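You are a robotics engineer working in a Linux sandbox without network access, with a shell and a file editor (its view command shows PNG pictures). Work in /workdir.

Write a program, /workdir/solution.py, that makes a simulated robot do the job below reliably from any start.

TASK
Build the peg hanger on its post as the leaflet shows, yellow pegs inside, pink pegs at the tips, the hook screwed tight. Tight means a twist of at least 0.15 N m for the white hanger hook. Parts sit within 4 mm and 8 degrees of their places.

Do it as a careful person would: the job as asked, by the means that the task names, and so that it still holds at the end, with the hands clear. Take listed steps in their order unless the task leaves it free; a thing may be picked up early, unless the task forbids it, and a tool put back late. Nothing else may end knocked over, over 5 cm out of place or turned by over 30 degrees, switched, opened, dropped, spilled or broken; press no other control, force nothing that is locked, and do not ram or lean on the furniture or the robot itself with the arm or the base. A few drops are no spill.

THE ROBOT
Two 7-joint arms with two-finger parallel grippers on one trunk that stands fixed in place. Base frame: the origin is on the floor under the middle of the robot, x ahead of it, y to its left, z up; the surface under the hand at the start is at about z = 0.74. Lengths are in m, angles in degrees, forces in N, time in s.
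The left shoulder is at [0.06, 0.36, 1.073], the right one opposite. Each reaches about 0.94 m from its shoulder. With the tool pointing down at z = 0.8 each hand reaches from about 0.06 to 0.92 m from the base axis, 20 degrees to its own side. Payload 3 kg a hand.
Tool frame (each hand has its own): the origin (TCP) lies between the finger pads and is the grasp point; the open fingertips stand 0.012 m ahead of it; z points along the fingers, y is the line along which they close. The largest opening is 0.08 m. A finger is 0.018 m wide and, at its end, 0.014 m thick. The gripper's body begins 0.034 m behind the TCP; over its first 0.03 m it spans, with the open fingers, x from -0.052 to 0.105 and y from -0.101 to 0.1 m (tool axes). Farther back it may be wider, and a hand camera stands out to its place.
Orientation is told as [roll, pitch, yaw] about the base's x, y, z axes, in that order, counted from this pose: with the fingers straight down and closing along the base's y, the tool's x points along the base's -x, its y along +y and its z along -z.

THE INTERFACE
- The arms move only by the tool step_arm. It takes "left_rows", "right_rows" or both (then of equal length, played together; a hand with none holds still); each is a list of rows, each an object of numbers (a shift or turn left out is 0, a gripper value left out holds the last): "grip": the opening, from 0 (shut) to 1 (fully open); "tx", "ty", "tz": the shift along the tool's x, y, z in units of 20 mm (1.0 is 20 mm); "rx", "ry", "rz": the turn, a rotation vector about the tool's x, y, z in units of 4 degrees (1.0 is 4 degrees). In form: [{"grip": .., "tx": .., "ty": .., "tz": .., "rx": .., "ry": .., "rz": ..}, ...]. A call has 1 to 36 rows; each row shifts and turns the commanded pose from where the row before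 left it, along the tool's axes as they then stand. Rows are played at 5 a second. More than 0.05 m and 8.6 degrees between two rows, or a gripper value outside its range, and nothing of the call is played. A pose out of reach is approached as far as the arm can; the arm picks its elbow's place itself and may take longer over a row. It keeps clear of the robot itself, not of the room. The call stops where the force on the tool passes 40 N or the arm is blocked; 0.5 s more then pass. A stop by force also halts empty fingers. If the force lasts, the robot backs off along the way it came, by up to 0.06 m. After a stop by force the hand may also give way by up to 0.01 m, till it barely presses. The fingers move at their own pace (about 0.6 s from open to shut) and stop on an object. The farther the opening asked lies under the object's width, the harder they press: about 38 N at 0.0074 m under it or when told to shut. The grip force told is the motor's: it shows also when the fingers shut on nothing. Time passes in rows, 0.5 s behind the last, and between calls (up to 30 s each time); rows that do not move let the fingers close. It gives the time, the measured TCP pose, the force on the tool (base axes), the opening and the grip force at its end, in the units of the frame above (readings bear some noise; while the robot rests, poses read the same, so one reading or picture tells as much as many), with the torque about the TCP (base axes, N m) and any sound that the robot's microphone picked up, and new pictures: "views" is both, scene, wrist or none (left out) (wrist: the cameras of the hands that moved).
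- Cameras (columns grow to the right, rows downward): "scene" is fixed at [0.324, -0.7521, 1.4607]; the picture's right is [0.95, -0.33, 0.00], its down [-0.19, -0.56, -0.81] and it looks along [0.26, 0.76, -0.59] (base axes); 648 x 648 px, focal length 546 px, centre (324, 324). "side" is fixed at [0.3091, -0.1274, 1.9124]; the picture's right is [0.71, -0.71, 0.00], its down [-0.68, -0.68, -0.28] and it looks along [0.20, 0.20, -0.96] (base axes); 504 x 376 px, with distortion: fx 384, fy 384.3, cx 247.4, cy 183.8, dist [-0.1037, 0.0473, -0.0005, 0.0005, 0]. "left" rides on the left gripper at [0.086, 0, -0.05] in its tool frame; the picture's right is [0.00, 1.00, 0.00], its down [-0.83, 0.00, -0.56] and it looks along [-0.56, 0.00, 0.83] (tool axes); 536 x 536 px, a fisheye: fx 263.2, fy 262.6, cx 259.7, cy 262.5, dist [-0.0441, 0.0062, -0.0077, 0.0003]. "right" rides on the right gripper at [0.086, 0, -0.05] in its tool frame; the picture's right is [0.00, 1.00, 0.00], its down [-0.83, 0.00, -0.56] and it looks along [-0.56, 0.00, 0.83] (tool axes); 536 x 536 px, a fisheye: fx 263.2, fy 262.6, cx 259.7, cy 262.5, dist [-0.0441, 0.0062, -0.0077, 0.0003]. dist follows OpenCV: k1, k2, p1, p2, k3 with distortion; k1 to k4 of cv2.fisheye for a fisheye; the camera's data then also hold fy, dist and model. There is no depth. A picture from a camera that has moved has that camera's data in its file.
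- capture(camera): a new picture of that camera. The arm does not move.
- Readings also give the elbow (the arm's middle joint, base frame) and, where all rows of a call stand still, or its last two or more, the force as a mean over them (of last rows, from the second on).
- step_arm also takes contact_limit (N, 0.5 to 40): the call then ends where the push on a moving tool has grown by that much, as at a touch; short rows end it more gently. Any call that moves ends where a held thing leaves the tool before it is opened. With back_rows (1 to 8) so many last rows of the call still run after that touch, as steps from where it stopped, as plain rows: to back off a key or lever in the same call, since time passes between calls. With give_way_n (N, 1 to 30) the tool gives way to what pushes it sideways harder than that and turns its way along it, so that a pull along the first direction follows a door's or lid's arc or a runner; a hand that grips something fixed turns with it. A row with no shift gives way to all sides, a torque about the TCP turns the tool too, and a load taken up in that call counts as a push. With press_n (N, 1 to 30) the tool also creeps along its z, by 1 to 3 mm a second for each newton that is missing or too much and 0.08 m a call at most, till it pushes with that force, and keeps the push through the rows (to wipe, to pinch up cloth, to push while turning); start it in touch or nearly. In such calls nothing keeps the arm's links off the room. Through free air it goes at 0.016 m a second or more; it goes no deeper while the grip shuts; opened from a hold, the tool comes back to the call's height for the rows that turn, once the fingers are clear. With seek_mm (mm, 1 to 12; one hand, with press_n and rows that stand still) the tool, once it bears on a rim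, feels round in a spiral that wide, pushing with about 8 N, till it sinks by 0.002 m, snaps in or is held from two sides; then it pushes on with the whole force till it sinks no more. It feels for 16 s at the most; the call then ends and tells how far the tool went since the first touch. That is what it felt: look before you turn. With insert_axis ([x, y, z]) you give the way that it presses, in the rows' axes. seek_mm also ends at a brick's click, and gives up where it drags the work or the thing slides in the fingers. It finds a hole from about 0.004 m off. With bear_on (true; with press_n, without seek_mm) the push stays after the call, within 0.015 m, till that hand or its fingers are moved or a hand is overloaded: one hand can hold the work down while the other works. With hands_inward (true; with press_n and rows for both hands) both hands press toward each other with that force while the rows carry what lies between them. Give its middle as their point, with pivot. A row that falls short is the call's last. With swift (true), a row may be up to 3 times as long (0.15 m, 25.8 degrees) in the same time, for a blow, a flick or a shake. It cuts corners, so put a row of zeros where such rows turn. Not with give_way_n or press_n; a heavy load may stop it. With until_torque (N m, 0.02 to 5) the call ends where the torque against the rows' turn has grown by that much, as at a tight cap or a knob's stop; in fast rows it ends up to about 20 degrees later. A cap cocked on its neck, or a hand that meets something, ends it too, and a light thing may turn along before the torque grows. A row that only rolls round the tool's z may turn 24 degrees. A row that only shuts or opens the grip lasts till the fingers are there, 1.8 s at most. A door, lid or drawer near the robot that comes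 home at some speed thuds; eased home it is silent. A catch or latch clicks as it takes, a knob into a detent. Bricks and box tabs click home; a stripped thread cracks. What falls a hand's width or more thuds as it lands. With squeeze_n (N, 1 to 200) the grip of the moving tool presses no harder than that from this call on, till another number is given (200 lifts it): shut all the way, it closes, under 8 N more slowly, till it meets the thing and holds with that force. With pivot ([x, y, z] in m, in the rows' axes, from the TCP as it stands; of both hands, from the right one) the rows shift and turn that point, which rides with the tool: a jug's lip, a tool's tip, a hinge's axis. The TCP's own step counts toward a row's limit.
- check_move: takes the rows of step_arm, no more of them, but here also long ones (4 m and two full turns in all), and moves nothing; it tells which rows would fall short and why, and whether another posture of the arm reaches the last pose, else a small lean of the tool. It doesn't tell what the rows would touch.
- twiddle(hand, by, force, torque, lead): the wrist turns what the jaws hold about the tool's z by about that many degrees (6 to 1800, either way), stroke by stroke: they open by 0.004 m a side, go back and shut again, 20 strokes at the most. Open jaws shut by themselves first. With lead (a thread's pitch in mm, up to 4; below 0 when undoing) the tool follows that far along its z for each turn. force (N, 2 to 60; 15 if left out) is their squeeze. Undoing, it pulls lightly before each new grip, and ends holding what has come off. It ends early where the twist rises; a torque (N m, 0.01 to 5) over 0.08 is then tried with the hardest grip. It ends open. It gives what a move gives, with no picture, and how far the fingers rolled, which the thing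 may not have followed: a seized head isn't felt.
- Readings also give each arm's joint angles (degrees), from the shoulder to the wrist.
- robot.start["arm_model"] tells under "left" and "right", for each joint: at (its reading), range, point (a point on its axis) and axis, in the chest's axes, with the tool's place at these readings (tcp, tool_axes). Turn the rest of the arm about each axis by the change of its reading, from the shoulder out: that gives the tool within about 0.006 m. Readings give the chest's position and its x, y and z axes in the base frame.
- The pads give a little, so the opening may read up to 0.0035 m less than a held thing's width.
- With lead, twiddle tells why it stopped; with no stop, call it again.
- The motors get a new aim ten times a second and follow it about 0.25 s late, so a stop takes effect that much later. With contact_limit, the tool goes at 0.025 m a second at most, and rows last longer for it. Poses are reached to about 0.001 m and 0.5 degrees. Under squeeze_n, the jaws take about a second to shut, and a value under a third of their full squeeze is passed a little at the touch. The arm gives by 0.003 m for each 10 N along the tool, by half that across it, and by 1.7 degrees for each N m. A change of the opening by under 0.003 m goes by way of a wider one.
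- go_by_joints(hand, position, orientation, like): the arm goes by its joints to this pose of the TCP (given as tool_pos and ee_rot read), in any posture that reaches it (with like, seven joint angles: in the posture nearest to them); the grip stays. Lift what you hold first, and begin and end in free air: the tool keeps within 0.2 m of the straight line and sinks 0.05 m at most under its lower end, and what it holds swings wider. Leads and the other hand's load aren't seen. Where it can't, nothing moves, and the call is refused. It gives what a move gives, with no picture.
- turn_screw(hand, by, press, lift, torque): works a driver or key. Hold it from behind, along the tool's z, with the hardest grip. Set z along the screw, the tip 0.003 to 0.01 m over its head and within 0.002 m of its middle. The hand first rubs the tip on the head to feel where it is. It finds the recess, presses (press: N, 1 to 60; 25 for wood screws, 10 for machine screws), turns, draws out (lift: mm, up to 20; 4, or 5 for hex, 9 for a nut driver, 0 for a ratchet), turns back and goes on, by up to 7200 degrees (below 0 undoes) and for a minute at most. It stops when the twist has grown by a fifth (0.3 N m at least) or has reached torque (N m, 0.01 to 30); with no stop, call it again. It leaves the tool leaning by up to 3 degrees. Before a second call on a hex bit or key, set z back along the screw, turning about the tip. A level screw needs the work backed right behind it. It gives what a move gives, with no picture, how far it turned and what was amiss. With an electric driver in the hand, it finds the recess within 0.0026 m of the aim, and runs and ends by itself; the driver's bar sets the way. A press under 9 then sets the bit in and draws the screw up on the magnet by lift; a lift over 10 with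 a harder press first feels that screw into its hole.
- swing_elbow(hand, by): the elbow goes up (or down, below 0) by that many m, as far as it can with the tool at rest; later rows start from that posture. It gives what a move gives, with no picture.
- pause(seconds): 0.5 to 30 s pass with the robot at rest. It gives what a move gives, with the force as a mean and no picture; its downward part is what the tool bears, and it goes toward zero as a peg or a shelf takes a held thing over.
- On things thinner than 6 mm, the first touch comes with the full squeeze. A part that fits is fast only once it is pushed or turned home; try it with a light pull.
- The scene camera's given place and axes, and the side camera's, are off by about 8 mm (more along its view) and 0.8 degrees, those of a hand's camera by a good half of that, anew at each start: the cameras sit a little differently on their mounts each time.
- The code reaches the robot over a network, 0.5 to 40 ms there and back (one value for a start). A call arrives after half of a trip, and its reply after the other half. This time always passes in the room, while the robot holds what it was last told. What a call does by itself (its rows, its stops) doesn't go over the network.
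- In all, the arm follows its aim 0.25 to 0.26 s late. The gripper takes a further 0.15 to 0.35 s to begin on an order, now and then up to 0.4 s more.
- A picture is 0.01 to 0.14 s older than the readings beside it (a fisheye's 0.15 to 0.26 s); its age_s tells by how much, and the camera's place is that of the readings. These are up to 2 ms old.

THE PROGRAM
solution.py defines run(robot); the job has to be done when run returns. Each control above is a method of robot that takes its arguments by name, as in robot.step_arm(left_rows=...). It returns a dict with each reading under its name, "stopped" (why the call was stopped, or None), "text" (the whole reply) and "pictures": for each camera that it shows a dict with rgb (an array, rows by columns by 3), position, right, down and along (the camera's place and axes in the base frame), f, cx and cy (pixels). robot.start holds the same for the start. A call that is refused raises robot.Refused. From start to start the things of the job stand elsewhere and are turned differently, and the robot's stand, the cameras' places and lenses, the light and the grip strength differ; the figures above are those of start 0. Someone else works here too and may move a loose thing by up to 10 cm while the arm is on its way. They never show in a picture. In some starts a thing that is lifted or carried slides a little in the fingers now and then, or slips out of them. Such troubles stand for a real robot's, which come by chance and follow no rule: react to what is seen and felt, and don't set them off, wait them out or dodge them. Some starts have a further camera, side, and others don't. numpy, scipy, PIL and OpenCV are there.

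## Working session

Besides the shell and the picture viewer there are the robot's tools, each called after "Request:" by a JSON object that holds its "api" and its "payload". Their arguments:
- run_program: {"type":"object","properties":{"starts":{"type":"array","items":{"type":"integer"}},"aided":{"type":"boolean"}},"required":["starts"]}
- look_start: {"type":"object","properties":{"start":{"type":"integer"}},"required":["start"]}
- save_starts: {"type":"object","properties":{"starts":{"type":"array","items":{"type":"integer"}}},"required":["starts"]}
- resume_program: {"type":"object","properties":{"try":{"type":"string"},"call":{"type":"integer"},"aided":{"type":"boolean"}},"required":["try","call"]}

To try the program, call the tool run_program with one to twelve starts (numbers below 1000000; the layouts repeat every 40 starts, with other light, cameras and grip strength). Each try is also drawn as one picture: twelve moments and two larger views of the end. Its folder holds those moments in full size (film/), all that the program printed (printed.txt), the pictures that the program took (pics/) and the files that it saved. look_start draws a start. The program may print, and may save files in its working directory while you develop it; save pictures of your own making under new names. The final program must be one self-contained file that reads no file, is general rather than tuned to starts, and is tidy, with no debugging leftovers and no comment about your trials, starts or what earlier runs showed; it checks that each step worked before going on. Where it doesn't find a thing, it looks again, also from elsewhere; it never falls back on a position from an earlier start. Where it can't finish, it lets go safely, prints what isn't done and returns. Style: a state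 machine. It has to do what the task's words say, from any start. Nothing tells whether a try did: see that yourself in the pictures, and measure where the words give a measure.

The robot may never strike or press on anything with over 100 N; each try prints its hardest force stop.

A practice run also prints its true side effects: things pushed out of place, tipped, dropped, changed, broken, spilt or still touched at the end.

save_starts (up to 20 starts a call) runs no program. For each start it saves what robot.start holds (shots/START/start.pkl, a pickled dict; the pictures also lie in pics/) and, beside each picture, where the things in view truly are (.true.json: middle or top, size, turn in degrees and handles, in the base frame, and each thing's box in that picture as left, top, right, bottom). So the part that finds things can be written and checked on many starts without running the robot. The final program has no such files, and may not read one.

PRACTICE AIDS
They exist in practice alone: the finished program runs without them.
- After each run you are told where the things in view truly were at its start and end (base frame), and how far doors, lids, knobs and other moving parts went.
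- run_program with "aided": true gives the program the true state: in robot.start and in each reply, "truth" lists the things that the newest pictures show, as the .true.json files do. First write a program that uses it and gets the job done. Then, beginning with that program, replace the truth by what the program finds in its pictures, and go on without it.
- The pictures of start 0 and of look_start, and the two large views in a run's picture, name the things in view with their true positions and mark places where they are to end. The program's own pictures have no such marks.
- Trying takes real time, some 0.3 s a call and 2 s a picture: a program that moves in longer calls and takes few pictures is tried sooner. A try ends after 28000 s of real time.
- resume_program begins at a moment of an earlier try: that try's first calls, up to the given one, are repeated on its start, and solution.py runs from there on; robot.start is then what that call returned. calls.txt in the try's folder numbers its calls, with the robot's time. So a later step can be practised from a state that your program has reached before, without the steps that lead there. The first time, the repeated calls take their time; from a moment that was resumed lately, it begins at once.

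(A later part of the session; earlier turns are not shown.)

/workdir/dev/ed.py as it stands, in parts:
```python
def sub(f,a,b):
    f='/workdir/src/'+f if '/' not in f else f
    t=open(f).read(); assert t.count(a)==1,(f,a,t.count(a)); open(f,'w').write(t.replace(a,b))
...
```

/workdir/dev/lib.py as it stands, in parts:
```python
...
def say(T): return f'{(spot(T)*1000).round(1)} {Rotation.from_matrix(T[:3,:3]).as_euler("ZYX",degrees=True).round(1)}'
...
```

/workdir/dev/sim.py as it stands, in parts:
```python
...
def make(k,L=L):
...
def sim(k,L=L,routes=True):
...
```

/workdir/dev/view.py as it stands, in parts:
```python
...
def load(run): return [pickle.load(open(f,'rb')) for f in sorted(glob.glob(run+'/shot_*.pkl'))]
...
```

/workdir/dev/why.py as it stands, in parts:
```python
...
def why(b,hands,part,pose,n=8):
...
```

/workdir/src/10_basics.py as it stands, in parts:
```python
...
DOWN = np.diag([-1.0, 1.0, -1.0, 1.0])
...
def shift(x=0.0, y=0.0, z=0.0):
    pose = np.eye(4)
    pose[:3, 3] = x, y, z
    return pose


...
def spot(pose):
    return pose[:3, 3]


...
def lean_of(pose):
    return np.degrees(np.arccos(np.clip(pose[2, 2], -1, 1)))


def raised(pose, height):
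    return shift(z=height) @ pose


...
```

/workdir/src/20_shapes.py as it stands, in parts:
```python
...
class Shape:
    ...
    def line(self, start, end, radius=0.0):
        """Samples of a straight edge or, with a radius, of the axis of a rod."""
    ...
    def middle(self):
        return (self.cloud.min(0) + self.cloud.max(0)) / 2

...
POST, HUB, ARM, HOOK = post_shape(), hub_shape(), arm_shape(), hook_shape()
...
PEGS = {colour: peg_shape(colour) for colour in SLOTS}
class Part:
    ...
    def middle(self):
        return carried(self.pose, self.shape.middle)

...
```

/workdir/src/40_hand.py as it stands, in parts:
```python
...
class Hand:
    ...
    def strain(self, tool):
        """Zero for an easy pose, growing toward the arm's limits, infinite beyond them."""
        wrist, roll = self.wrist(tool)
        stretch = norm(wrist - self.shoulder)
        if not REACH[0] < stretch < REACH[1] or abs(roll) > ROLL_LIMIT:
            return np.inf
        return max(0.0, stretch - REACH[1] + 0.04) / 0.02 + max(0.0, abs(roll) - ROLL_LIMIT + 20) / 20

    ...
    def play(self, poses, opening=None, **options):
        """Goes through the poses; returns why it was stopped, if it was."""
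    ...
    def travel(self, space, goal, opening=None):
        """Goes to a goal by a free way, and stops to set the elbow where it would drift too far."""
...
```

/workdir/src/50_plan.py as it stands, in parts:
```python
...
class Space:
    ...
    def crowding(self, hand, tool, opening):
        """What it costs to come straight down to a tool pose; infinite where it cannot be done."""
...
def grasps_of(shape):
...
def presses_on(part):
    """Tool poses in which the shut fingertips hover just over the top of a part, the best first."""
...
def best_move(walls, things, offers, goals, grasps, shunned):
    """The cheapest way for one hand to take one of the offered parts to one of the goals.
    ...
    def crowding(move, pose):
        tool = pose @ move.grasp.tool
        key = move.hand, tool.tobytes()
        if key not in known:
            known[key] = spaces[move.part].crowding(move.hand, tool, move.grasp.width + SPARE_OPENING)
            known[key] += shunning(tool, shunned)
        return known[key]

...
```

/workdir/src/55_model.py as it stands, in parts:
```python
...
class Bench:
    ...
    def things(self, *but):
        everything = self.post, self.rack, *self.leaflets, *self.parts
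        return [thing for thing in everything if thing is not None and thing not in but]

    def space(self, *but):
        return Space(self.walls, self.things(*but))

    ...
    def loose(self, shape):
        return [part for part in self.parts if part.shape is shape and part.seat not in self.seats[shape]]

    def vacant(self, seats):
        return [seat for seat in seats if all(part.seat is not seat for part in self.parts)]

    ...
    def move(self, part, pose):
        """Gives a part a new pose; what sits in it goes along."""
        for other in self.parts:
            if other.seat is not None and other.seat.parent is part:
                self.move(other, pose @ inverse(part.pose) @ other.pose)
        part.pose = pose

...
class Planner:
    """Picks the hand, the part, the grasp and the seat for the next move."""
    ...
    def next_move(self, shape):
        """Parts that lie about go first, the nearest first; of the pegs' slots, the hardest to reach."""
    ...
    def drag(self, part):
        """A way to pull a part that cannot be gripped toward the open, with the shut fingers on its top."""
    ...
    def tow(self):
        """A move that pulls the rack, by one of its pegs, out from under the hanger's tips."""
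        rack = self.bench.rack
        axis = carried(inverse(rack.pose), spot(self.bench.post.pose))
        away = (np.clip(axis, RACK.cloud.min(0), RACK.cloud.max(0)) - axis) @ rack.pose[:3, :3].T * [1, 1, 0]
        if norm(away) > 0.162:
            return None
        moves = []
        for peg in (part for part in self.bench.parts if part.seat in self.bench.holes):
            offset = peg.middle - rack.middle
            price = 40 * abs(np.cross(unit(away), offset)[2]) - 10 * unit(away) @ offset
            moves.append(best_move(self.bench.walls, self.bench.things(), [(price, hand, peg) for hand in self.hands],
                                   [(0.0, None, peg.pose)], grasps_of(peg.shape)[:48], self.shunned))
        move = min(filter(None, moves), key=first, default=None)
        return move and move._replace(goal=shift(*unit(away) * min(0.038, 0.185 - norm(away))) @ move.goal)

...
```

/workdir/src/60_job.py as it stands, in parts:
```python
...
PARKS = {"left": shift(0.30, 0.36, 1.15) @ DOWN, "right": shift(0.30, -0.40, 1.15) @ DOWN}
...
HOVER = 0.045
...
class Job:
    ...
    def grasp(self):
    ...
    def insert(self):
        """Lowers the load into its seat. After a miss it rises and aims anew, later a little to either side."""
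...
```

```bash
cd /workdir; cat dev/build.py dev/harness.py dev/lib.py dev/sim.py dev/simall.sh dev/t14.py dev/x_a.py; ls runs | tail -20; nproc; free -g
```

```text
import glob,sys,re,base64,zlib
def source(dev=True):
    t=''.join(open(f).read() for f in sorted(glob.glob('/workdir/src/*.py')))
    if not dev: t=''.join(l for l in t.splitlines(True) if not l.rstrip().endswith('#DEV'))
    return t
if __name__=='__main__':
    # final | dev [extra.py] [state.pkl]
    if sys.argv[1]=='final': t=source(False)
    else:
        t=source(True)+open('/workdir/dev/harness.py').read()
        for a in sys.argv[1:]:
            if a.endswith('.pkl'):
                n=int(re.search(r'state_(\d+)',a).group(1))
                t+=f'\n_DATA={base64.b64encode(zlib.compress(open(a,"rb").read()))!r}\ndef resumed(robot): return restore(robot,_DATA,{n})\ndef run(robot):\n    job,name=resumed(robot); job.run(getattr(job,name))\n'
        for a in sys.argv[1:]:
            if a.endswith('.py'): t+=open(a).read()
    open('/workdir/solution.py','w').write(t); compile(t,'solution.py','exec'); print(len(t.splitlines()),'lines')


# ================= DEV HARNESS =================
import pickle, time as _time, os as _os, traceback as _tb
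_LOG = []
_N = {"calls": 0, "views": 0}
_RIG = [None]
def say(T): return f'{(spot(T)*1000).round(1)} {Rotation.from_matrix(T[:3,:3]).as_euler("ZYX",degrees=True).round(1)}'
def log(*a):
    t = _RIG[0].readings["time_s"] if _RIG[0] else 0
    with open("log.txt", "a") as f: print(f"[{t:6.1f} c{_N['calls']} v{_N['views']}]", *a, file=f)
_call = Rig.call
def _call2(self, control, **k):
    _RIG[0] = self
    r = _call(self, control, **k); _N["calls"] += 1
    if r: log("  STOPPED", str(r)[:200])
    for l in self.readings["text"].split("\n"):
        if "sound" in l.lower() or "heard" in l.lower(): log("  SOUND", l[:200])
    return r
Rig.call = _call2
_vinit = View.__init__
def _vinit2(self, picture, hand):
    _vinit(self, picture, hand); _N["views"] += 1; _N["calls"] += 1; self.number = _N["views"]
    d = {k: v for k, v in picture.items() if k != "rgb"}
    d.update(png=cv2.imencode(".png", picture["rgb"])[1], tool=hand.pose, width=hand.width, side=hand.side, mount=hand.mount, wood=hand.wood)
    pickle.dump(d, open(f"view_{_N['views']:03d}.pkl", "wb"))
View.__init__ = _vinit2

import io as _io, base64 as _b64, zlib as _zlib
def _shapes(): return {s.name: s for s in (POST, HUB, ARM, HOOK, RACK, LEAFLET, *PEGS.values())}
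_CLASSES = lambda: {k: v for k, v in globals().items() if isinstance(v, type) and v.__module__ == Job.__module__}
class _P(pickle.Pickler):
    def persistent_id(self, o):
        if isinstance(o, Shape) and _shapes().get(o.name) is o: return ("shape", o.name)
        if isinstance(o, Rig): return ("rig", "")
        if isinstance(o, View): return ("view", "")
        if o is EYE: return ("eye", "")
        if isinstance(o, type) and _CLASSES().get(o.__name__) is o: return ("class", o.__name__)
def checkpoint(job, state):
    log("STATE", state.__name__, _time.strftime("%H:%M:%S"))
    f = _io.BytesIO(); _P(f).dump((job, state.__name__)); open(f"state_{_N['calls']:04d}_{state.__name__}.pkl", "wb").write(f.getvalue())
def restore(robot, data, calls):
    rig = Rig(robot); _RIG[0] = rig; _N["calls"] = calls
    class U(pickle.Unpickler):
        def persistent_load(self, p): return {"shape": _shapes().get(p[1]), "rig": rig, "view": None, "eye": EYE, "class": _CLASSES().get(p[1])}[p[0]]
    job, name = U(_io.BytesIO(_zlib.decompress(_b64.b64decode(data)))).load()
    job.views = []
    for o, d in ((job, dict(places=[], towed=False, uncalibrated=[], setbacks=0, progress=0)), (job.bench, dict(ghosts=[])), (job.planner, dict(shunned=[]))):
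        for k, v in d.items(): o.__dict__.setdefault(k, v)
    return job, name
import sys,pickle,glob,json,time,types
sys.path.insert(0,'/workdir/dev')
import build
for _f in sorted(glob.glob('/workdir/src/*.py')): exec(compile(open(_f).read(),_f,'exec'))
def rpy_pose(p,rpy):
    T=shift(*p);T[:3,:3]=Rotation.from_euler('xyz',rpy,degrees=True).as_matrix();return T@DOWN
def fake(pic,read,h,mount=None,wood=None):
    hand=types.SimpleNamespace(pose=rpy_pose(read[h+'_tool_pos'],read[h+'_ee_rot']),width=read[h+'_gripper_width'],mount=MOUNT if mount is None else mount,wood=wood,side=h)
    return View(pic,hand)
def start_views(k):
    s=pickle.load(open(f'/workdir/shots/{k}/start.pkl','rb'))
    return {h:fake(s['pictures'][h],s,h) for h in('left','right')}
def truth(k):
    out={}
    for f in glob.glob(f'/workdir/shots/{k}/pics/*.true.json'):
        for t in json.load(open(f))['things']: out[(t['name'],tuple(t['centre']))]=t
    return list(out.values())
def true_part(t):
    T=shift(*t['centre'])@turn(z=t['yaw']);n=t['name']
    if 'hub' in n: return Part(HUB,T@shift(z=-.025))
    if 'arm' in n: return Part(ARM,T@shift(-.0558,0,-.01))
    return Part(PEGS[n.split()[0]],T@shift(z=.0245))
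def old_views(run):
    p=pickle.load(open('/workdir/dev/p0.pkl','rb'));out=[]
    for f in sorted(glob.glob(run+'/shot_*.pkl')):
        d=pickle.load(open(f,'rb'));h=d['cam']
        v=fake(d,d['read'],h,nudged(MOUNT,[p[h[0]+k] for k in 'xyzabc']));v.name=d['name'];out.append(v)
    return out
def overlay(view,shape,pose,size=440,pad=14,others=(),text=''):
    eye=carried(inverse(pose),spot(view.camera));P,T=shape.outline(eye);W=carried(pose,P)
    ok=~shape.hides(P,eye,-.15*MM)&view.shows(W)
    for o in others: ok&=~o.hides(W,spot(view.camera),0.)
    allp=view.project(W);uv=allp[ok];b=uv if len(uv) else allp
    c=(b.min(0)+b.max(0))/2;r=(b.max(0)-b.min(0)).max()/2+pad;k=size/2/r
    A=np.array([[-k,0,size/2+k*c[0]],[0,-k,size/2+k*c[1]]]);im=cv2.warpAffine(view.image[:,:,::-1].astype(np.uint8),A,(size,size),flags=cv2.INTER_CUBIC)
    for q in uv: cv2.circle(im,tuple(int(v) for v in (A[:,:2]@q+A[:,2])*16),18,(0,0,255) if shape.colour!='pink' else (0,255,0),-1,cv2.LINE_AA,4)
    cv2.putText(im,text,(4,16),0,.5,(0,0,0),3);cv2.putText(im,text,(4,16),0,.5,(0,255,0),1)
    return im
def grid(ims,n,f='/workdir/dev/a.png'):
    ims=list(ims)
    while len(ims)%n: ims.append(0*ims[0])
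    cv2.imwrite(f,np.vstack([np.hstack(ims[i:i+n]) for i in range(0,len(ims),n)]))
def say(T): return f'{(spot(T)*1000).round(1)} {Rotation.from_matrix(T[:3,:3]).as_euler("ZYX",degrees=True).round(1)}'
def load_view(f,mount=None):
    d=pickle.load(open(f,'rb'));d['rgb']=cv2.imdecode(d['png'],1)
    hand=types.SimpleNamespace(pose=d['tool'],width=d['width'],mount=d['mount'] if mount is None else mount,wood=d['wood'],side=d['side'])
    return View(d,hand)
def run_views(run): return [load_view(f) for f in sorted(glob.glob(run+'/view_*.pkl'))]
def plot(x,ys,ylim,title='',size=(220,200),marks=()):
    im=np.full((size[1],size[0],3),255,np.uint8);X=lambda v:(v-x[0])/(x[-1]-x[0])*size[0];Y=lambda v:(ylim[1]-v)/(ylim[1]-ylim[0])*size[1]
    cv2.line(im,(0,int(Y(0))),(size[0],int(Y(0))),(200,200,200));cv2.rectangle(im,(0,0),(size[0]-1,size[1]-1),(150,150,150))
    for m in marks: cv2.line(im,(int(X(m)),0),(int(X(m)),size[1]),(0,200,0))
    for y,c in zip(ys,((0,0,0),(0,0,255),(255,0,0),(0,160,0))):
        ok=np.isfinite(y);cv2.polylines(im,[np.int32(np.c_[X(np.asarray(x)),Y(np.asarray(y))][ok]*16)],False,c,1,cv2.LINE_AA,4)
    cv2.putText(im,title,(3,14),0,.45,(0,0,0),1);return im

LOG=[]
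def log(*a): LOG.append(a)
def load_state(f):
    import io
    shapes={s.name:s for s in (POST,HUB,ARM,HOOK,RACK,LEAFLET,*PEGS.values())}
    class U(pickle.Unpickler):
        def persistent_load(self,p): return {'shape':shapes.get(p[1]),'rig':None,'view':None,'eye':EYE,'class':globals().get(p[1])}[p[0]]
    return U(open(f,'rb')).load()[0]
def state_at(run,call):
    return load_state(max(f for f in glob.glob(run+'/state_*.pkl') if int(f.split('state_')[1][:4])<=call))
def checkpoint(*a): pass
from ik import *
import sys,os
L=pickle.load(open('/workdir/dev/layouts.pkl','rb'))
SH={'hub':HUB,'arm':ARM,'hook':HOOK}
class FakeRobot:
    class Refused(Exception): pass
    def __init__(s,start):
        s.start=s.r=dict(start);s.k={h:Kin(start,h) for h in('left','right')};s.aim={h:s.k[h].fk(s.k[h].q)[0] for h in s.k};s.stat={h:[] for h in s.k};s.n=0;s.sw=0;s.dev=0
    def read(s):
        for h,k in s.k.items():
            T=k.fk(k.q)[0];s.r[h+'_tool_pos']=spot(T);s.r[h+'_ee_rot']=Rotation.from_matrix((T@DOWN)[:3,:3]).as_euler('xyz',degrees=True);s.r[h+'_joint angles']=k.q.copy()
        s.r['stopped']=None;s.n+=1;return s.r
    def note(s,h): k=s.k[h];s.stat[h].append([k.elbow()[1],abs(k.swivel()),abs(k.q[0]),np.delete(np.minimum(k.q-k.rng[:,0],k.rng[:,1]-k.q),3).min(),apart(k.fk(k.q)[0],s.aim[h])[0]])
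    def step_arm(s,**a):
        for h in s.k:
            for r in a.get(h+'_rows',()):
                v=np.array([r.get(x,0) for x in ROW_KEYS]);A=s.aim[h];s.aim[h]=A@shift(*v[:3]*.02)@turn(*v[3:]*4)
                s.k[h].goto(A@shift(*v[:3]*.01)@turn(*v[3:]*2));s.k[h].goto(s.aim[h]);s.note(h)
                if 'grip' in r: s.r[h+'_gripper_width']=max(.01,r['grip']*.08)
        return s.read()
    def go_by_joints(s,hand,position,orientation,like):
        k=s.k[hand];q0=k.q;k.q=np.array(like);k.goto(s.aim[hand]);s.sw+=1;s.dev=max(s.dev,apart(k.fk((q0+k.q)/2)[0],s.aim[hand])[0]);s.note(hand);return s.read()
    def report(s,wall):
        o=''
        for h,v in s.stat.items():
            v=np.array(v or [[0]*5]);o+=f' |{h[0]}'+(f' wall {(wall-v[:,0].max())*1e3:.0f}' if h=='left' else '')+f' sw {v[:,1].max():.0f} q1 {v[:,2].max():.0f} marg {v[:,3].min():.0f} err {v[:,4].max()*1e3:.0f}'
        return o+f' | swings {s.sw} dev {s.dev*1e3:.0f} calls {s.n}'
def make(k,L=L):
    s=pickle.load(open(f'/workdir/shots/{k%20}/start.pkl','rb'));rig=Rig(FakeRobot(s))
    hands=[Hand(rig,h) for h in('left','right')];b=Bench();b.walls=L[k]['walls'];b.leaflets=[Part(LEAFLET,P) for P in L[k]['leaflets']]
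    for n,P in L[k]['parts']:
        if n=='post': b.set_post(P)
        elif n=='rack': b.set_rack(P if abs(yaw_of(P))<90 else P@turn(z=180))
        else: b.parts.append(Part(SH[n],P))
    for h,c in zip(b.holes,'YPYYPPYYPPPY'): b.parts.append(Part(PEGS['yellow' if c=='Y' else 'pink'],h.pose,h))
    return b,hands
def sim(k,L=L,routes=True):
    b,hands=make(k,L);pl=Planner(b,hands);out=[];t=time.time();paths={h.side:[('start',[h.aim])] for h in hands}
    for n in range(34):
        sh=b.next_shape()
        if sh is None: break
        m=pl.next_move(sh)
        if not m: out.append('STUCK '+sh.name+str([(p.middle*1000).round() for p in b.loose(sh)][:3]));break
        h=m.hand;tool=m.part.pose@m.grasp.tool;final=m.seat in b.seats[m.part.shape];note=''
        def go(h,T,op,tag):
            try: h.travel(b.space(h.load),T,op);r=''
            except Setback as e:
                r='!'+tag+str(e)[:6];pickle.dump((h.aim,T,op,h.side,h.hold,h.load and h.load.shape.name,[(p.shape.name,p.pose) for p in b.things(h.load)],b.walls),open(f'/tmp/fail{k}.pkl','wb'));h.play(h.line(h.aim,T))
            return r
        def put(T): h.play(h.line(h.aim,T))
        for o in hands:
            if o is not h and o.active and routes: note+=go(o,PARKS[o.side],.03,'p')
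            o.active=o is h
        if routes:
            note+=go(h,raised(tool,.045),m.grasp.width+SPARE_OPENING,'a');put(tool)
            put(raised(tool,(m.part.seat.depth if m.part.seat else 0)+.015));h.load,h.hold=m.part,inverse(m.grasp.tool)
            note+=go(h,raised(m.goal@m.grasp.tool,m.seat.depth+.022),m.grasp.width,'c');h.load=None;put(m.goal@m.grasp.tool);put(raised(m.goal@m.grasp.tool,.045))
        m.part.pose=m.goal@shift(z=-.0095*(sh is HOOK and final));b.put(m.part,m.seat)
        tilt=round(lean_of(m.grasp.tool@DOWN))
        out.append(('' if final else 'RELAY:')+h.side[0].upper()+m.part.shape.name[0]+(f'/{tilt}' if tilt else '')+('w' if m.grasp.width>.02 or m.grasp.width<.007 else '')+(f'({m.cost:.0f})' if m.cost>5 else '')+note)
    print(k,' '.join(out),f'{time.time()-t:.0f}s','\n    ',hands[0].rig.robot.report(b.walls[1]),flush=True)
if __name__=='__main__':
    for k in map(int,sys.argv[1:]): sim(k)
export OMP_NUM_THREADS=1 OPENBLAS_NUM_THREADS=1
cd /workdir/dev
python sim.py 0 1 2 3 4 5 6 7 8 9 > s1.txt 2>&1 &
python sim.py 10 11 12 13 14 15 16 17 18 19 > s2.txt 2>&1; wait; cat s1.txt s2.txt
from lib import *
for s in (ARM,HUB,HOOK,PEGS['pink']): print(s.name,len(s.rests),s.rests[:8].round(3).tolist())
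r='/workdir/runs/021_start2'
job=state_at(r,580);b=job.bench
vs=[load_view(f'{r}/view_{i:03d}.pkl') for i in (74,75)]
print([say(v.camera) for v in vs]);t=time.time()
f=search_around(vs,PEGS['yellow'],np.array([.61,-.15,0]),b.things(),(TABLE,TABLE+.063))
print(time.time()-t,LOG[-2:],[(m,say(P),carried(P,PEGS['yellow'].middle)) for m,P in f])
grid([overlay(v,PEGS['yellow'],f[0][1],400,40) for v in vs]+[cv2.resize(v.image[::-1,::-1,::-1].astype(np.uint8),(400,400)) for v in vs],4)
import resource;print(resource.getrusage(0).ru_maxrss/1e3)

def insert(self):
    _, hand, part, _, seat, _ = self.move
    seat=min(self.bench.seats[part.shape],key=lambda s:s.pose[0,3]+.1*s.pose[1,3]);first_=1
    pink=[s for s in self.bench.seats[PEGS['pink']] if s.parent is seat.parent][0]
    def mean(n=1.5):
        self.rig.call('pause',seconds=n);return hand.reading('mean force')
    for s,off in ((pink,2.5),(pink,-1.6),(pink,0),(seat,2.5),(seat,0)):
        self.move=self.move._replace(seat=s,goal=min(s.poses(part.shape),key=lambda p:apart(p,self.move.goal)[1]))
        if first_: self.move=self.move._replace(goal=min(s.poses(part.shape),key=lambda p:abs(hand.wrist(p@inverse(hand.hold))[1])));first_=0
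        self.travel(raised(self.move.goal@inverse(hand.hold),s.depth+.018))
        T=self.sight();foot=carried(hand.hold,part.shape.foot);e=s.depth/MM
        T=shift(*s.pose[:3,1]*off*MM)@T
        hand.slide(T,foot,[e+8],4);hand.settle(raised(T,(e+2.5)*MM),foot)
        m0=mean();log('off',off,'tare',m0,mean(.5),mean(.5))
        r=hand.slide(T,foot,[e-5],3);log('  in',r,(mean()-m0).round(2))
        v=hand.look();checkpoint(self,self.insert)
        log('  arm',say(s.parent.pose),*[ (say(P),round(m,2)) for P,m in [fit(ARM,s.parent.pose,[v],sp,FINE,self.bench.around(s.parent)) for sp in ((.2,.5,.2,.1,.1,.5),(1,1,2,1,3,1))]])
        if off==0: hand.slide(T,foot,[e-15,e-25,e-35,e-45,3],3);hand.slide(T,foot,[10,20,30,40,50,60],3)
        hand.go(raised(T,s.depth+.018),stride=.004)
    hand.go(raised(hand.aim,.06));a=hand.aim
    far=shift(.35)@a
    hand.play(hand.line(a,far));log('far',say(hand.pose),say(far))
    hand.play(hand.line(hand.aim,a));log('back',say(hand.pose),say(a))
Job.insert=insert
010_start13
010_start5
011_start0
012_start0
013_start13
013_start5
014_start0
014_start1
015_start1
016_start1
017_start1
018_start1
019_start1
020_start1
021_start0
021_start12
021_start17
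021_start2
021_start7
021_start9
2
               total        used        free      shared  buff/cache   available
Mem:               3           0           3           0           0           3
Swap:              0           0           0
```

```bash
cd /workdir; cat dev/ed.py dev/ik.py; cat > /tmp/e1.py <<'EOF'
import sys; sys.path.insert(0,'/workdir/dev')
from ed import *
sub('src/55_model.py','''            moves.append(best_move(self.bench.walls, self.bench.things(), [(price, hand, peg) for hand in self.hands],
                                   [(0.0, None, peg.pose)], grasps_of(peg.shape)[:48], self.shunned))''','''            grasps = [grasp for grasp in grasps_of(peg.shape) if not grasp.drop]
            moves.append(best_move(self.bench.walls, self.bench.things(), [(price, hand, peg) for hand in self.hands],
                                   [(0.0, None, peg.pose)], grasps, self.shunned))''')
sub('dev/sim.py','''        m=pl.next_move(sh)
        if not m: out.append''','''        if sh in PEGS.values() and not towed:
            m=pl.tow()
            if m:
                towed=True;step=spot(m.goal)-spot(m.part.pose);b.move(b.rack,shift(*step)@b.rack.pose);out.append(f'TOW{m.hand.side[0]}{(step*1000).round()}({m.cost:.0f})');continue
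        m=pl.next_move(sh)
        if not m:
            d=next(filter(None,(pl.drag(p) for p in b.loose(sh) if p.seat is None)),None)
            if d:
                out.append(f'DRAG{d.hand.side[0]}{(d.part.middle*1000).round()}{(d.step*1000).round()}/{lean_of(d.tool@DOWN):.0f}');pl.shunned.append(d.tool)
                if routes:
                    h=d.hand
                    for o in hands:
                        if o is not h and o.active: o.travel(b.space(),PARKS[o.side],.03)
                        o.active=o is h
                    try: h.travel(b.space(),raised(d.tool,HOVER),0.0)
                    except Setback as e: out.append('!'+str(e))
                    for T in (d.tool,shift(*d.step)@d.tool,raised(shift(*d.step)@d.tool,HOVER)): h.play(h.line(h.aim,T))
                d.part.pose=shift(*d.step*.85)@d.part.pose;continue
        if not m: out.append''')
sub('dev/sim.py','''    for n in range(34):''','''    towed=False
    for n in range(40):''')
EOF
python /tmp/e1.py; cd dev; export OMP_NUM_THREADS=1 OPENBLAS_NUM_THREADS=1; (timeout 550 python sim.py 5 10 3 4 > s1.txt 2>&1 & timeout 550 python sim.py 13 14 6 16 > s2.txt 2>&1; wait); cat s1.txt s2.txt
```

```text
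def sub(f,a,b):
    f='/workdir/src/'+f if '/' not in f else f
    t=open(f).read(); assert t.count(a)==1,(f,a,t.count(a)); open(f,'w').write(t.replace(a,b))
def cut(f,a,b,new):
    f='/workdir/src/'+f if '/' not in f else f
    t=open(f).read(); i=t.index(a); j=t.index(b,i) if b else len(t); open(f,'w').write(t[:i]+new+t[j:])
from lib import *
class Kin:
    def __init__(s,start,side):
        m=start['arm_model'][side];s.at=np.array(m['at']);s.P=np.array(m['point'])+start['chest position'];s.A=np.array(m['axis']);s.A=unit(s.A);s.rng=np.array(m['range'])
        s.T=shift(*np.array(m['tcp'])+start['chest position']);s.T[:3,:3]=Rotation.from_matrix(np.array(m['tool_axes']).T).as_matrix();s.q=s.at.copy()
    def fk(s,q):
        G=np.eye(4);P=[];A=[]
        for p,a,d in zip(s.P,s.A,q-s.at):
            P.append(carried(G,p));A.append(G[:3,:3]@a);G=G@shift(*p)@turn(*a*d)@shift(*-p)
        return G@s.T,np.array(P),np.array(A)
    def goto(s,T,n=2):
        T0=s.fk(s.q)[0]
        for _ in range(8):
            C,P,A=s.fk(s.q);e=np.r_[spot(T)-spot(C),np.radians(rotation_of(T@inverse(C)))]
            J=np.r_[np.cross(A,spot(C)-P).T,A.T];dq=J.T@np.linalg.solve(J@J.T+1e-4*np.eye(6),e)
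            s.q=np.clip(s.q+np.degrees(dq)*min(1,.1/(abs(dq).max()+1e-9)),*s.rng.T)
    def elbow(s): return s.fk(s.q)[1][3]
    def swivel(s):
        _,P,_=s.fk(s.q);a=unit(P[4]-P[0]);d=P[3]-P[0];d-=a*(d@a);up=unit(np.array([0,0,1.])-a*a[2]);return np.degrees(np.arctan2(d@np.cross(up,a),d@up))
if __name__=='__main__':
    st=pickle.load(open('/workdir/shots/0/start.pkl','rb'));rig=Rig(types.SimpleNamespace(start=st));h=Hand(rig,'right');k=Kin(st,'right')
    def go(T):
        for p in h.line(h.aim,T,.01,2): k.goto(p)
        h.aim=T;print((spot(T)*1e3).round(),round(k.swivel()),(k.elbow()*1e3).round(),k.q.round(1))
    at=lambda x,y,z,roll: shift(x,y,z)@turn(z=np.degrees(np.arctan2(y+.36,x-.06))+roll+45)@DOWN
    for r in (0,145,-145,120): go(at(.62,-.1,1,r))
    go(at(.41,-.1,1,120))
    st=pickle.load(open('/workdir/shots/5/start.pkl','rb'));rig=Rig(types.SimpleNamespace(start=st));h=Hand(rig,'left');k=Kin(st,'left')
    V=[v for v in run_views('/workdir/runs/010_start5') if v.hand.side=='left'];print()
    for T in [v.tool for v in V[:2]]+[PARKS['left']]+[v.tool for v in V[2:]]: go(T)
    for p in h.line(h.aim,PARKS['left'])[::3]: go(p)
5 Rh/30w(8) La La La La La RELAY:La/20w(8) La Rh TOWl[  1. -38.   0.](0) Ry/10 Ly Ry Ly/10 Ry Ry/5 Rp/5 Lp/5 Lp Lpw Rp Rp/5 37s 
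      |l wall 130 sw 29 q1 79 marg 29 err 0 |r sw 35 q1 78 marg 25 err 0 | swings 9 dev 13 calls 155
10 Lh La La La La La DRAGl[906. 354. 750.][-37. -15.]/15 RELAY:La/30(8) La Rh Ry/10 Ly Ly/20 Ry Ry Ry Rp/15 Lp Lp/10 Rp Rp Rp 32s 
      |l wall 131 sw 30 q1 43 marg 25 err 0 |r sw 27 q1 31 marg 35 err 0 | swings 7 dev 10 calls 150
3 RELAY:La/10w Rh Ra/20 Ra La La La La Rh/20 TOWl[-27. -17.   0.](-1) Ry Ly Ry Ly Ly Ly/30 Rp/15 Lp Lp Lp Lp Lpw 34s 
      |l wall 140 sw 32 q1 50 marg 26 err 0 |r sw 18 q1 83 marg 35 err 0 | swings 11 dev 14 calls 158
4 Lh La/30(7) RELAY:La/20w(6) La La La La La Rh/40(7) Ly/5 Ly RELAY:Ry Ly Ry Ry Ry Rp/30w(6) Lp/5 Lp/15w Rp Rp Rp 35s 
      |l wall 121 sw 28 q1 54 marg 25 err 0 |r sw 27 q1 76 marg 27 err 0 | swings 8 dev 9 calls 159
13 Lh RELAY:La/20w(6) La La La La STUCK arm[array([550., -30., 750.]), array([803.,  88., 750.])] 27s 
      |l wall 163 sw 28 q1 37 marg 10 err 0 |r sw 12 q1 9 marg 38 err 0 | swings 0 dev 0 calls 37
14 Rh La La Ra La La DRAGr[ 657. -111.  750.][-15. -37.]/0 Ra/40(7) Rh TOWl[-32. -21.   0.](-1) Ry/10 Ly Ry Ly Ly Ly Rp/15 Lp Lp Lp Lp Lpw 55s 
      |l wall 132 sw 26 q1 54 marg 36 err 0 |r sw 31 q1 75 marg 36 err 0 | swings 7 dev 14 calls 154
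6 Lh RELAY:Ra/20w(6) La La La La RELAY:La/20w(5) La La Rh/20 Ry Ly Ry Ly Ly Ly Rp/15 Lp/5 Lp Lp Lp Rp 37s 
      |l wall 122 sw 33 q1 54 marg 32 err 0 |r sw 23 q1 77 marg 21 err 0 | swings 10 dev 13 calls 166
16 Rh/20 RELAY:Law(6) La La La La/10 La/10 La Rh/10 Ly Ry Ly Ly/5 Ry Ry Lp/5 Lp Lp Lp/5 Rp Rp 33s 
      |l wall 204 sw 26 q1 46 marg 24 err 0 |r sw 30 q1 55 marg 34 err 0 | swings 8 dev 13 calls 157
```

```bash
cd /workdir/dev; cat why.py; python - <<'EOF'
import pickle,numpy as np
from lib import *
L=pickle.load(open('layouts.pkl','rb'))
print(L[13]['walls'],[say(P) for P in L[13]['leaflets']])
for n,P in L[13]['parts']: print(n,say(P))
EOF
```

```text
from sim import *
import sim as S
def blockers(b,but,hand,tool,op):
    out=[]
    for name,sp in [(t.shape.name,Space(np.array([9,9.]),[t])) for t in b.things(but)]+[('room',Space(b.walls,[]))]:
        worst=None
        for hgt in (0,.02,.05,.08):
            T=raised(tool,hgt);g,low=sp.box_gaps(hand_boxes(round(op/MM)),T);f,bd=sp.hand_gaps(hand,T,op)
            if f<.0005 or bd<.003:
                worst=f'{name}@{int(hgt*1e3)}:box{np.flatnonzero(g<np.r_[[.003]*7,[.0005]*6]).tolist()}';break
        if worst: out.append(worst)
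    return out
def why(b,hands,part,pose,n=8):
    rows=[]
    for h in hands:
        for g in grasps_of(part.shape):
            T=pose@g.tool
            if max(h.strain(raised(T,z)) for z in(0,.08))<np.inf:
                bl=blockers(b,part,h,T,g.width+SPARE_OPENING);rows.append((len(bl),g.cost,h.side,(spot(g.tool)*1e3).round().tolist(),round(yaw_of(g.tool@DOWN)),(T[:3,2]).round(2).tolist(),bl))
    print('  ',part.shape.name,say(pose),len(rows))
    for r in sorted(rows,key=lambda r:r[:2])[:n]: print('     ',*r[2:])
if __name__=='__main__':
  for k in map(int,sys.argv[1:]):
    keep={};mk=S.make
    def make2(k,L): keep['x']=mk(k,L);return keep['x']
    S.make=make2;S.sim(k,routes=False);S.make=mk;b,hands=keep['x'];sh=b.next_shape()
    if sh is None: continue
    print('  post',say(b.post.pose),b.walls)
    p=b.loose(sh)[0];why(b,hands,p,p.pose,6)
    if sh in PEGS.values():
        for s in b.vacant(b.seats[sh]): why(b,hands,p,s.pose,6)
[1.082 0.604] ['[846.6 131.3 737.2] [-0.4  0.   0. ]', '[ 867.9 -708.1  741.2] [-0.3  0.   0. ]']
post [710. 100. 740.] [0. 0. 0.]
hub [495.  16. 740.] [23.  0.  0.]
arm [505.8 237.5 740. ] [-96.   0.   0.]
arm [706.6 331.6 740. ] [-127.    0.    0.]
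arm [655.6 191.2 740. ] [7. 0. 0.]
arm [817.4 141.9 740. ] [-105.    0.    0.]
arm [724.7 433.6 740. ] [73.  0.  0.]
rack [ 681.2 -216.4  740. ] [-10.   0.   0.]
hook [ 905.8 -210.7  740. ] [-23.2   0.    0. ]
arm [591.8 269.6 740. ] [-107.1    0.     0. ]
```

```bash
cd /workdir/dev; cat > t17.py <<'EOF'
from why import *
k=13
keep={};mk=S.make
def make2(k,L): keep['x']=mk(k,L);return keep['x']
S.make=make2;S.sim(k,routes=False);b,hands=keep['x']
for p in b.loose(ARM): why(b,hands,p,p.pose,4)
p=b.loose(ARM)[0]
for s in b.vacant(b.seats[ARM]): why(b,hands,p,s.pose,8)
EOF
OMP_NUM_THREADS=1 timeout 500 python t17.py
```

```text
13 Lh RELAY:La/20w(6) La La La La STUCK arm[array([550., -30., 750.]), array([803.,  88., 750.])] 32s 
      |l wall 604 sw 0 q1 0 marg 0 err 0 |r sw 0 q1 0 marg 0 err 0 | swings 0 dev 0 calls 0
   arm [494.2 -30.  740. ] [0. 0. 0.] 203
      left [25.0, 0.0, 14.0] 180 [0.0, 0.0, -1.0] []
      right [25.0, 0.0, 14.0] 180 [0.0, 0.0, -1.0] []
      left [25.0, 0.0, 14.0] 0 [0.0, 0.0, -1.0] []
      right [25.0, 0.0, 14.0] 0 [0.0, 0.0, -1.0] []
   arm [817.4 141.9 740. ] [-105.    0.    0.] 26
      left [0.0, 0.0, 23.0] -90 [0.0, 0.0, -1.0] ['leaflet@0:box[2, 3]']
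      left [0.0, 0.0, 25.0] -90 [0.17, -0.04, -0.98] ['leaflet@0:box[2]', 'hub@0:box[0]']
      left [0.0, 0.0, 23.0] 90 [0.0, 0.0, -1.0] ['post@0:box[2]', 'hub@0:box[2]', 'arm@0:box[2]']
      left [0.0, 0.0, 25.0] 90 [0.17, -0.04, -0.98] ['post@0:box[2]', 'hub@0:box[0, 2]', 'arm@0:box[2]']
   arm [741.2 118.  835.6] [30.  0.  0.] 71
      left [25.0, 0.0, 14.0] 180 [0.0, 0.0, -1.0] []
      left [45.0, 0.0, 14.0] 180 [0.0, 0.0, -1.0] []
      left [25.0, 0.0, 14.0] 0 [0.0, 0.0, -1.0] []
      left [25.0, 0.0, 15.0] 180 [0.15, 0.09, -0.98] []
      left [25.0, 0.0, 15.0] 180 [-0.15, -0.09, -0.98] []
      left [45.0, 0.0, 14.0] 0 [0.0, 0.0, -1.0] []
      left [70.0, 0.0, 14.0] 180 [0.0, 0.0, -1.0] []
      left [45.0, 0.0, 15.0] 180 [0.15, 0.09, -0.98] []
   arm [741.2  82.  835.6] [-30.   0.   0.] 75
      left [25.0, 0.0, 14.0] 180 [0.0, 0.0, -1.0] []
      left [45.0, 0.0, 14.0] 180 [0.0, 0.0, -1.0] []
      left [25.0, 0.0, 14.0] 0 [0.0, 0.0, -1.0] []
      left [25.0, 0.0, 15.0] 180 [0.15, -0.09, -0.98] []
      left [45.0, 0.0, 14.0] 0 [0.0, 0.0, -1.0] []
      left [45.0, 0.0, 15.0] 180 [0.15, -0.09, -0.98] []
      left [25.0, 0.0, 15.0] 0 [0.15, -0.09, -0.98] []
      left [25.0, 0.0, 16.0] 180 [0.3, -0.17, -0.94] []
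```

```bash
cd /workdir/dev; sed -i 's/b.put(m.part,m.seat)/b.put(m.part,m.seat if m.seat.parent else None)/' sim.py; export OMP_NUM_THREADS=1 OPENBLAS_NUM_THREADS=1; (timeout 550 python sim.py 13 3 > s1.txt 2>&1 & timeout 550 python sim.py 5 10 > s2.txt 2>&1; wait); cat s1.txt s2.txt
```

```text
13 Lh RELAY:La/20w(6) La La La Ra/10(5) La STUCK arm[array([803.,  88., 750.])] 41s 
      |l wall 134 sw 28 q1 50 marg 31 err 0 |r sw 12 q1 38 marg 38 err 0 | swings 2 dev 11 calls 49
3 RELAY:La/10w Rh Ra/20 Ra Ra La La La Rh/20 TOWl[-27. -17.   0.](-1) Ry Ly Ry Ly Ly Ly/30 Rp/15 Lp Lp Lp Lp Lpw 41s 
      |l wall 131 sw 28 q1 63 marg 28 err 0 |r sw 21 q1 83 marg 35 err 0 | swings 13 dev 13 calls 164
5 Rh/30w(8) La La La La La RELAY:La/20w(8) La Rh TOWl[  1. -38.   0.](0) Ry/10 Ly Ry Ly/10 Ry Ry/5 Rp/5 Lp/5 Lp Lpw Rp Rp/5 51s 
      |l wall 130 sw 29 q1 79 marg 29 err 0 |r sw 35 q1 78 marg 25 err 0 | swings 9 dev 13 calls 155
10 Lh La La La La La DRAGl[906. 354. 750.][-37. -15.]/15 RELAY:La/30(8) La Rh Ry/10 Ly Ly/20 Ry Ry Ry Rp/15 Lp Lp/10 Rp Rp Rp 39s 
      |l wall 131 sw 30 q1 43 marg 25 err 0 |r sw 27 q1 31 marg 35 err 0 | swings 7 dev 10 calls 150
```

```bash
cd /workdir/dev; cat > t17.py <<'EOF'
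from why import *
b,hands=make(13);pl=Planner(b,hands)
p=[p for p in b.loose(ARM) if p.middle[0]>.79][0]
why(b,hands,p,p.pose,26)
t=time.time();d=pl.drag(p);print(time.time()-t,d and (d.hand.side,say(d.tool),d.step))
space=b.space(p);T=presses_on(p)
print([(h.side,sum(h.strain(t)<np.inf for t in T),sum(h.strain(t)<np.inf and space.crowding(h,t,0.)<np.inf for t in T)) for h in hands])
EOF
OMP_NUM_THREADS=1 timeout 500 python t17.py
```

```text
   arm [817.4 141.9 740. ] [-105.    0.    0.] 26
      left [0.0, 0.0, 23.0] 90 [0.0, 0.0, -1.0] ['post@0:box[2]']
      left [0.0, 0.0, 23.0] -90 [0.0, 0.0, -1.0] ['leaflet@0:box[2, 3]']
      left [0.0, 0.0, 25.0] 90 [0.17, -0.04, -0.98] ['post@0:box[2]']
      left [0.0, 0.0, 25.0] -90 [0.17, -0.04, -0.98] ['leaflet@0:box[2]']
      left [0.0, 0.0, 26.0] 90 [0.33, -0.09, -0.94] ['post@0:box[0, 2]']
      left [0.0, 0.0, 26.0] -90 [0.48, -0.13, -0.87] ['post@0:box[0, 1]']
      left [0.0, 0.0, 27.0] -90 [0.62, -0.17, -0.77] ['post@0:box[0, 1]']
      left [0.0, 0.0, 26.0] -90 [0.33, -0.09, -0.94] ['post@0:box[0, 1]', 'leaflet@0:box[2]']
      left [0.0, 0.0, 26.0] 90 [0.48, -0.13, -0.87] ['post@0:box[0]', 'arm@0:box[2]']
      left [88.0, -8.0, 5.0] 15 [1.0, -0.0, -0.0] ['post@0:box[0, 2, 3, 4, 5, 6]', 'rack@0:box[]', 'leaflet@0:box[]', 'leaflet@0:box[]', 'hub@0:box[4]', 'arm@0:box[]', 'arm@0:box[]', 'arm@0:box[]', 'arm@0:box[]', 'hook@0:box[]', 'arm@0:box[]', 'yellow peg@0:box[]', 'pink peg@0:box[]', 'yellow peg@0:box[]', 'yellow peg@0:box[]', 'pink peg@0:box[]', 'pink peg@0:box[]', 'yellow peg@0:box[]', 'yellow peg@0:box[]', 'pink peg@0:box[]', 'pink peg@0:box[]', 'pink peg@0:box[]', 'yellow peg@0:box[]', 'room@0:box[]']
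      left [88.0, -8.0, 5.0] -165 [1.0, -0.0, -0.0] ['post@0:box[0, 1, 4, 5, 6]', 'rack@0:box[]', 'leaflet@0:box[]', 'leaflet@0:box[]', 'hub@0:box[4]', 'arm@0:box[]', 'arm@0:box[]', 'arm@0:box[]', 'arm@0:box[]', 'hook@0:box[]', 'arm@0:box[]', 'yellow peg@0:box[]', 'pink peg@0:box[]', 'yellow peg@0:box[]', 'yellow peg@0:box[]', 'pink peg@0:box[]', 'pink peg@0:box[]', 'yellow peg@0:box[]', 'yellow peg@0:box[]', 'pink peg@0:box[]', 'pink peg@0:box[]', 'pink peg@0:box[]', 'yellow peg@0:box[]', 'room@0:box[]']
      right [88.0, -8.0, 5.0] 15 [1.0, -0.0, -0.0] ['post@0:box[0, 2, 3, 4, 5, 6]', 'rack@0:box[]', 'leaflet@0:box[]', 'leaflet@0:box[]', 'hub@0:box[4]', 'arm@0:box[]', 'arm@0:box[]', 'arm@0:box[]', 'arm@0:box[]', 'hook@0:box[]', 'arm@0:box[]', 'yellow peg@0:box[]', 'pink peg@0:box[]', 'yellow peg@0:box[]', 'yellow peg@0:box[]', 'pink peg@0:box[]', 'pink peg@0:box[]', 'yellow peg@0:box[]', 'yellow peg@0:box[]', 'pink peg@0:box[]', 'pink peg@0:box[]', 'pink peg@0:box[]', 'yellow peg@0:box[]', 'room@0:box[]']
      right [88.0, -8.0, 5.0] -165 [1.0, -0.0, -0.0] ['post@0:box[0, 1, 4, 5, 6]', 'rack@0:box[]', 'leaflet@0:box[]', 'leaflet@0:box[]', 'hub@0:box[4]', 'arm@0:box[]', 'arm@0:box[]', 'arm@0:box[]', 'arm@0:box[]', 'hook@0:box[]', 'arm@0:box[]', 'yellow peg@0:box[]', 'pink peg@0:box[]', 'yellow peg@0:box[]', 'yellow peg@0:box[]', 'pink peg@0:box[]', 'pink peg@0:box[]', 'yellow peg@0:box[]', 'yellow peg@0:box[]', 'pink peg@0:box[]', 'pink peg@0:box[]', 'pink peg@0:box[]', 'yellow peg@0:box[]', 'room@0:box[]']
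      right [95.0, 0.0, 17.0] 180 [0.13, 0.48, -0.87] ['post@0:box[0, 6]', 'rack@0:box[]', 'leaflet@0:box[0, 6]', 'leaflet@0:box[]', 'hub@0:box[]', 'arm@0:box[]', 'arm@0:box[]', 'arm@0:box[]', 'arm@0:box[]', 'hook@0:box[]', 'arm@0:box[]', 'yellow peg@0:box[]', 'pink peg@0:box[]', 'yellow peg@0:box[]', 'yellow peg@0:box[]', 'pink peg@0:box[]', 'pink peg@0:box[]', 'yellow peg@0:box[]', 'yellow peg@0:box[]', 'pink peg@0:box[]', 'pink peg@0:box[]', 'pink peg@0:box[]', 'yellow peg@0:box[]', 'room@0:box[]']
      left [88.0, -8.0, 5.0] 25 [0.98, 0.17, -0.0] ['post@0:box[0, 2, 3, 4, 5, 6]', 'rack@0:box[]', 'leaflet@0:box[]', 'leaflet@0:box[]', 'hub@0:box[4]', 'arm@0:box[]', 'arm@0:box[]', 'arm@0:box[]', 'arm@0:box[]', 'hook@0:box[]', 'arm@0:box[]', 'yellow peg@0:box[]', 'pink peg@0:box[]', 'yellow peg@0:box[]', 'yellow peg@0:box[]', 'pink peg@0:box[]', 'pink peg@0:box[]', 'yellow peg@0:box[]', 'yellow peg@0:box[]', 'pink peg@0:box[]', 'pink peg@0:box[]', 'pink peg@0:box[]', 'yellow peg@0:box[]', 'room@0:box[]']
      left [88.0, -8.0, 5.0] -155 [0.98, 0.17, -0.0] ['post@0:box[0, 1, 4, 5, 6]', 'rack@0:box[]', 'leaflet@0:box[]', 'leaflet@0:box[]', 'hub@0:box[4]', 'arm@0:box[]', 'arm@0:box[]', 'arm@0:box[]', 'arm@0:box[]', 'hook@0:box[]', 'arm@0:box[]', 'yellow peg@0:box[]', 'pink peg@0:box[]', 'yellow peg@0:box[]', 'yellow peg@0:box[]', 'pink peg@0:box[]', 'pink peg@0:box[]', 'yellow peg@0:box[]', 'yellow peg@0:box[]', 'pink peg@0:box[]', 'pink peg@0:box[]', 'pink peg@0:box[]', 'yellow peg@0:box[]', 'room@0:box[]']
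      right [88.0, -8.0, 5.0] 25 [0.98, 0.17, -0.0] ['post@0:box[0, 2, 3, 4, 5, 6]', 'rack@0:box[]', 'leaflet@0:box[]', 'leaflet@0:box[]', 'hub@0:box[4]', 'arm@0:box[]', 'arm@0:box[]', 'arm@0:box[]', 'arm@0:box[]', 'hook@0:box[]', 'arm@0:box[]', 'yellow peg@0:box[]', 'pink peg@0:box[]', 'yellow peg@0:box[]', 'yellow peg@0:box[]', 'pink peg@0:box[]', 'pink peg@0:box[]', 'yellow peg@0:box[]', 'yellow peg@0:box[]', 'pink peg@0:box[]', 'pink peg@0:box[]', 'pink peg@0:box[]', 'yellow peg@0:box[]', 'room@0:box[]']
      right [88.0, -8.0, 5.0] -155 [0.98, 0.17, -0.0] ['post@0:box[0, 1, 4, 5, 6]', 'rack@0:box[]', 'leaflet@0:box[]', 'leaflet@0:box[]', 'hub@0:box[4]', 'arm@0:box[]', 'arm@0:box[]', 'arm@0:box[]', 'arm@0:box[]', 'hook@0:box[]', 'arm@0:box[]', 'yellow peg@0:box[]', 'pink peg@0:box[]', 'yellow peg@0:box[]', 'yellow peg@0:box[]', 'pink peg@0:box[]', 'pink peg@0:box[]', 'yellow peg@0:box[]', 'yellow peg@0:box[]', 'pink peg@0:box[]', 'pink peg@0:box[]', 'pink peg@0:box[]', 'yellow peg@0:box[]', 'room@0:box[]']
      right [112.0, 0.0, 17.0] 180 [0.13, 0.48, -0.87] ['post@0:box[6]', 'rack@0:box[]', 'leaflet@0:box[0, 6]', 'leaflet@0:box[]', 'hub@0:box[]', 'arm@0:box[]', 'arm@0:box[]', 'arm@0:box[]', 'arm@0:box[]', 'hook@0:box[]', 'arm@0:box[]', 'yellow peg@0:box[]', 'pink peg@0:box[]', 'yellow peg@0:box[]', 'yellow peg@0:box[]', 'pink peg@0:box[]', 'pink peg@0:box[]', 'yellow peg@0:box[]', 'yellow peg@0:box[]', 'pink peg@0:box[]', 'pink peg@0:box[]', 'pink peg@0:box[]', 'yellow peg@0:box[]', 'room@0:box[]']
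      right [95.0, 0.0, 17.0] 180 [0.17, 0.62, -0.77] ['post@0:box[0, 6]', 'rack@0:box[]', 'leaflet@0:box[0, 6]', 'leaflet@0:box[]', 'hub@0:box[]', 'arm@0:box[]', 'arm@0:box[]', 'arm@0:box[]', 'arm@0:box[]', 'hook@0:box[]', 'arm@0:box[]', 'yellow peg@0:box[]', 'pink peg@0:box[]', 'yellow peg@0:box[]', 'yellow peg@0:box[]', 'pink peg@0:box[]', 'pink peg@0:box[]', 'yellow peg@0:box[]', 'yellow peg@0:box[]', 'pink peg@0:box[]', 'pink peg@0:box[]', 'pink peg@0:box[]', 'yellow peg@0:box[]', 'room@0:box[]']
      left [0.0, 0.0, 27.0] 90 [0.62, -0.17, -0.77] ['post@0:box[0, 2]', 'rack@0:box[]', 'leaflet@0:box[]', 'leaflet@0:box[]', 'hub@0:box[]', 'arm@0:box[]', 'arm@0:box[]', 'arm@0:box[2]', 'arm@0:box[]', 'hook@0:box[]', 'arm@0:box[]', 'yellow peg@0:box[]', 'pink peg@0:box[]', 'yellow peg@0:box[]', 'yellow peg@0:box[]', 'pink peg@0:box[]', 'pink peg@0:box[]', 'yellow peg@0:box[]', 'yellow peg@0:box[]', 'pink peg@0:box[]', 'pink peg@0:box[]', 'pink peg@0:box[]', 'yellow peg@0:box[]', 'room@0:box[]']
      right [112.0, 0.0, 17.0] 180 [0.17, 0.62, -0.77] ['post@0:box[]', 'rack@0:box[]', 'leaflet@0:box[0, 6]', 'leaflet@0:box[]', 'hub@0:box[]', 'arm@0:box[]', 'arm@0:box[]', 'arm@0:box[]', 'arm@0:box[]', 'hook@0:box[]', 'arm@0:box[]', 'yellow peg@0:box[]', 'pink peg@0:box[]', 'yellow peg@0:box[]', 'yellow peg@0:box[]', 'pink peg@0:box[]', 'pink peg@0:box[]', 'yellow peg@0:box[]', 'yellow peg@0:box[]', 'pink peg@0:box[]', 'pink peg@0:box[]', 'pink peg@0:box[]', 'yellow peg@0:box[]', 'room@0:box[]']
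      left [88.0, -9.0, 5.0] 40 [0.91, 0.42, -0.0] ['post@0:box[0, 2, 3, 4, 6]', 'rack@0:box[]', 'leaflet@0:box[]', 'leaflet@0:box[]', 'hub@0:box[4]', 'arm@0:box[]', 'arm@0:box[]', 'arm@0:box[]', 'arm@0:box[]', 'hook@0:box[]', 'arm@0:box[]', 'yellow peg@0:box[]', 'pink peg@0:box[]', 'yellow peg@0:box[]', 'yellow peg@0:box[]', 'pink peg@0:box[]', 'pink peg@0:box[]', 'yellow peg@0:box[]', 'yellow peg@0:box[]', 'pink peg@0:box[]', 'pink peg@0:box[]', 'pink peg@0:box[]', 'yellow peg@0:box[]', 'room@0:box[]']
      left [88.0, -9.0, 5.0] -140 [0.91, 0.42, 0.0] ['post@0:box[0, 1, 4, 6]', 'rack@0:box[]', 'leaflet@0:box[]', 'leaflet@0:box[]', 'hub@0:box[4]', 'arm@0:box[]', 'arm@0:box[]', 'arm@0:box[]', 'arm@0:box[]', 'hook@0:box[]', 'arm@0:box[]', 'yellow peg@0:box[]', 'pink peg@0:box[]', 'yellow peg@0:box[]', 'yellow peg@0:box[]', 'pink peg@0:box[]', 'pink peg@0:box[]', 'yellow peg@0:box[]', 'yellow peg@0:box[]', 'pink peg@0:box[]', 'pink peg@0:box[]', 'pink peg@0:box[]', 'yellow peg@0:box[]', 'room@0:box[]']
      right [88.0, -9.0, 5.0] 40 [0.91, 0.42, -0.0] ['post@0:box[0, 2, 3, 4, 6]', 'rack@0:box[]', 'leaflet@0:box[]', 'leaflet@0:box[]', 'hub@0:box[4]', 'arm@0:box[]', 'arm@0:box[]', 'arm@0:box[]', 'arm@0:box[]', 'hook@0:box[]', 'arm@0:box[]', 'yellow peg@0:box[]', 'pink peg@0:box[]', 'yellow peg@0:box[]', 'yellow peg@0:box[]', 'pink peg@0:box[]', 'pink peg@0:box[]', 'yellow peg@0:box[]', 'yellow peg@0:box[]', 'pink peg@0:box[]', 'pink peg@0:box[]', 'pink peg@0:box[]', 'yellow peg@0:box[]', 'room@0:box[]']
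      right [88.0, -9.0, 5.0] -140 [0.91, 0.42, 0.0] ['post@0:box[0, 1, 4, 6]', 'rack@0:box[]', 'leaflet@0:box[]', 'leaflet@0:box[]', 'hub@0:box[4]', 'arm@0:box[]', 'arm@0:box[]', 'arm@0:box[]', 'arm@0:box[]', 'hook@0:box[]', 'arm@0:box[]', 'yellow peg@0:box[]', 'pink peg@0:box[]', 'yellow peg@0:box[]', 'yellow peg@0:box[]', 'pink peg@0:box[]', 'pink peg@0:box[]', 'yellow peg@0:box[]', 'yellow peg@0:box[]', 'pink peg@0:box[]', 'pink peg@0:box[]', 'pink peg@0:box[]', 'yellow peg@0:box[]', 'room@0:box[]']
1.699580192565918 ('left', '[822.  137.2 776.9] [160.  15. 180.]', array([0.01530734, 0.03695518]))
[('left', np.int64(191), np.int64(2)), ('right', np.int64(27), 0)]
```

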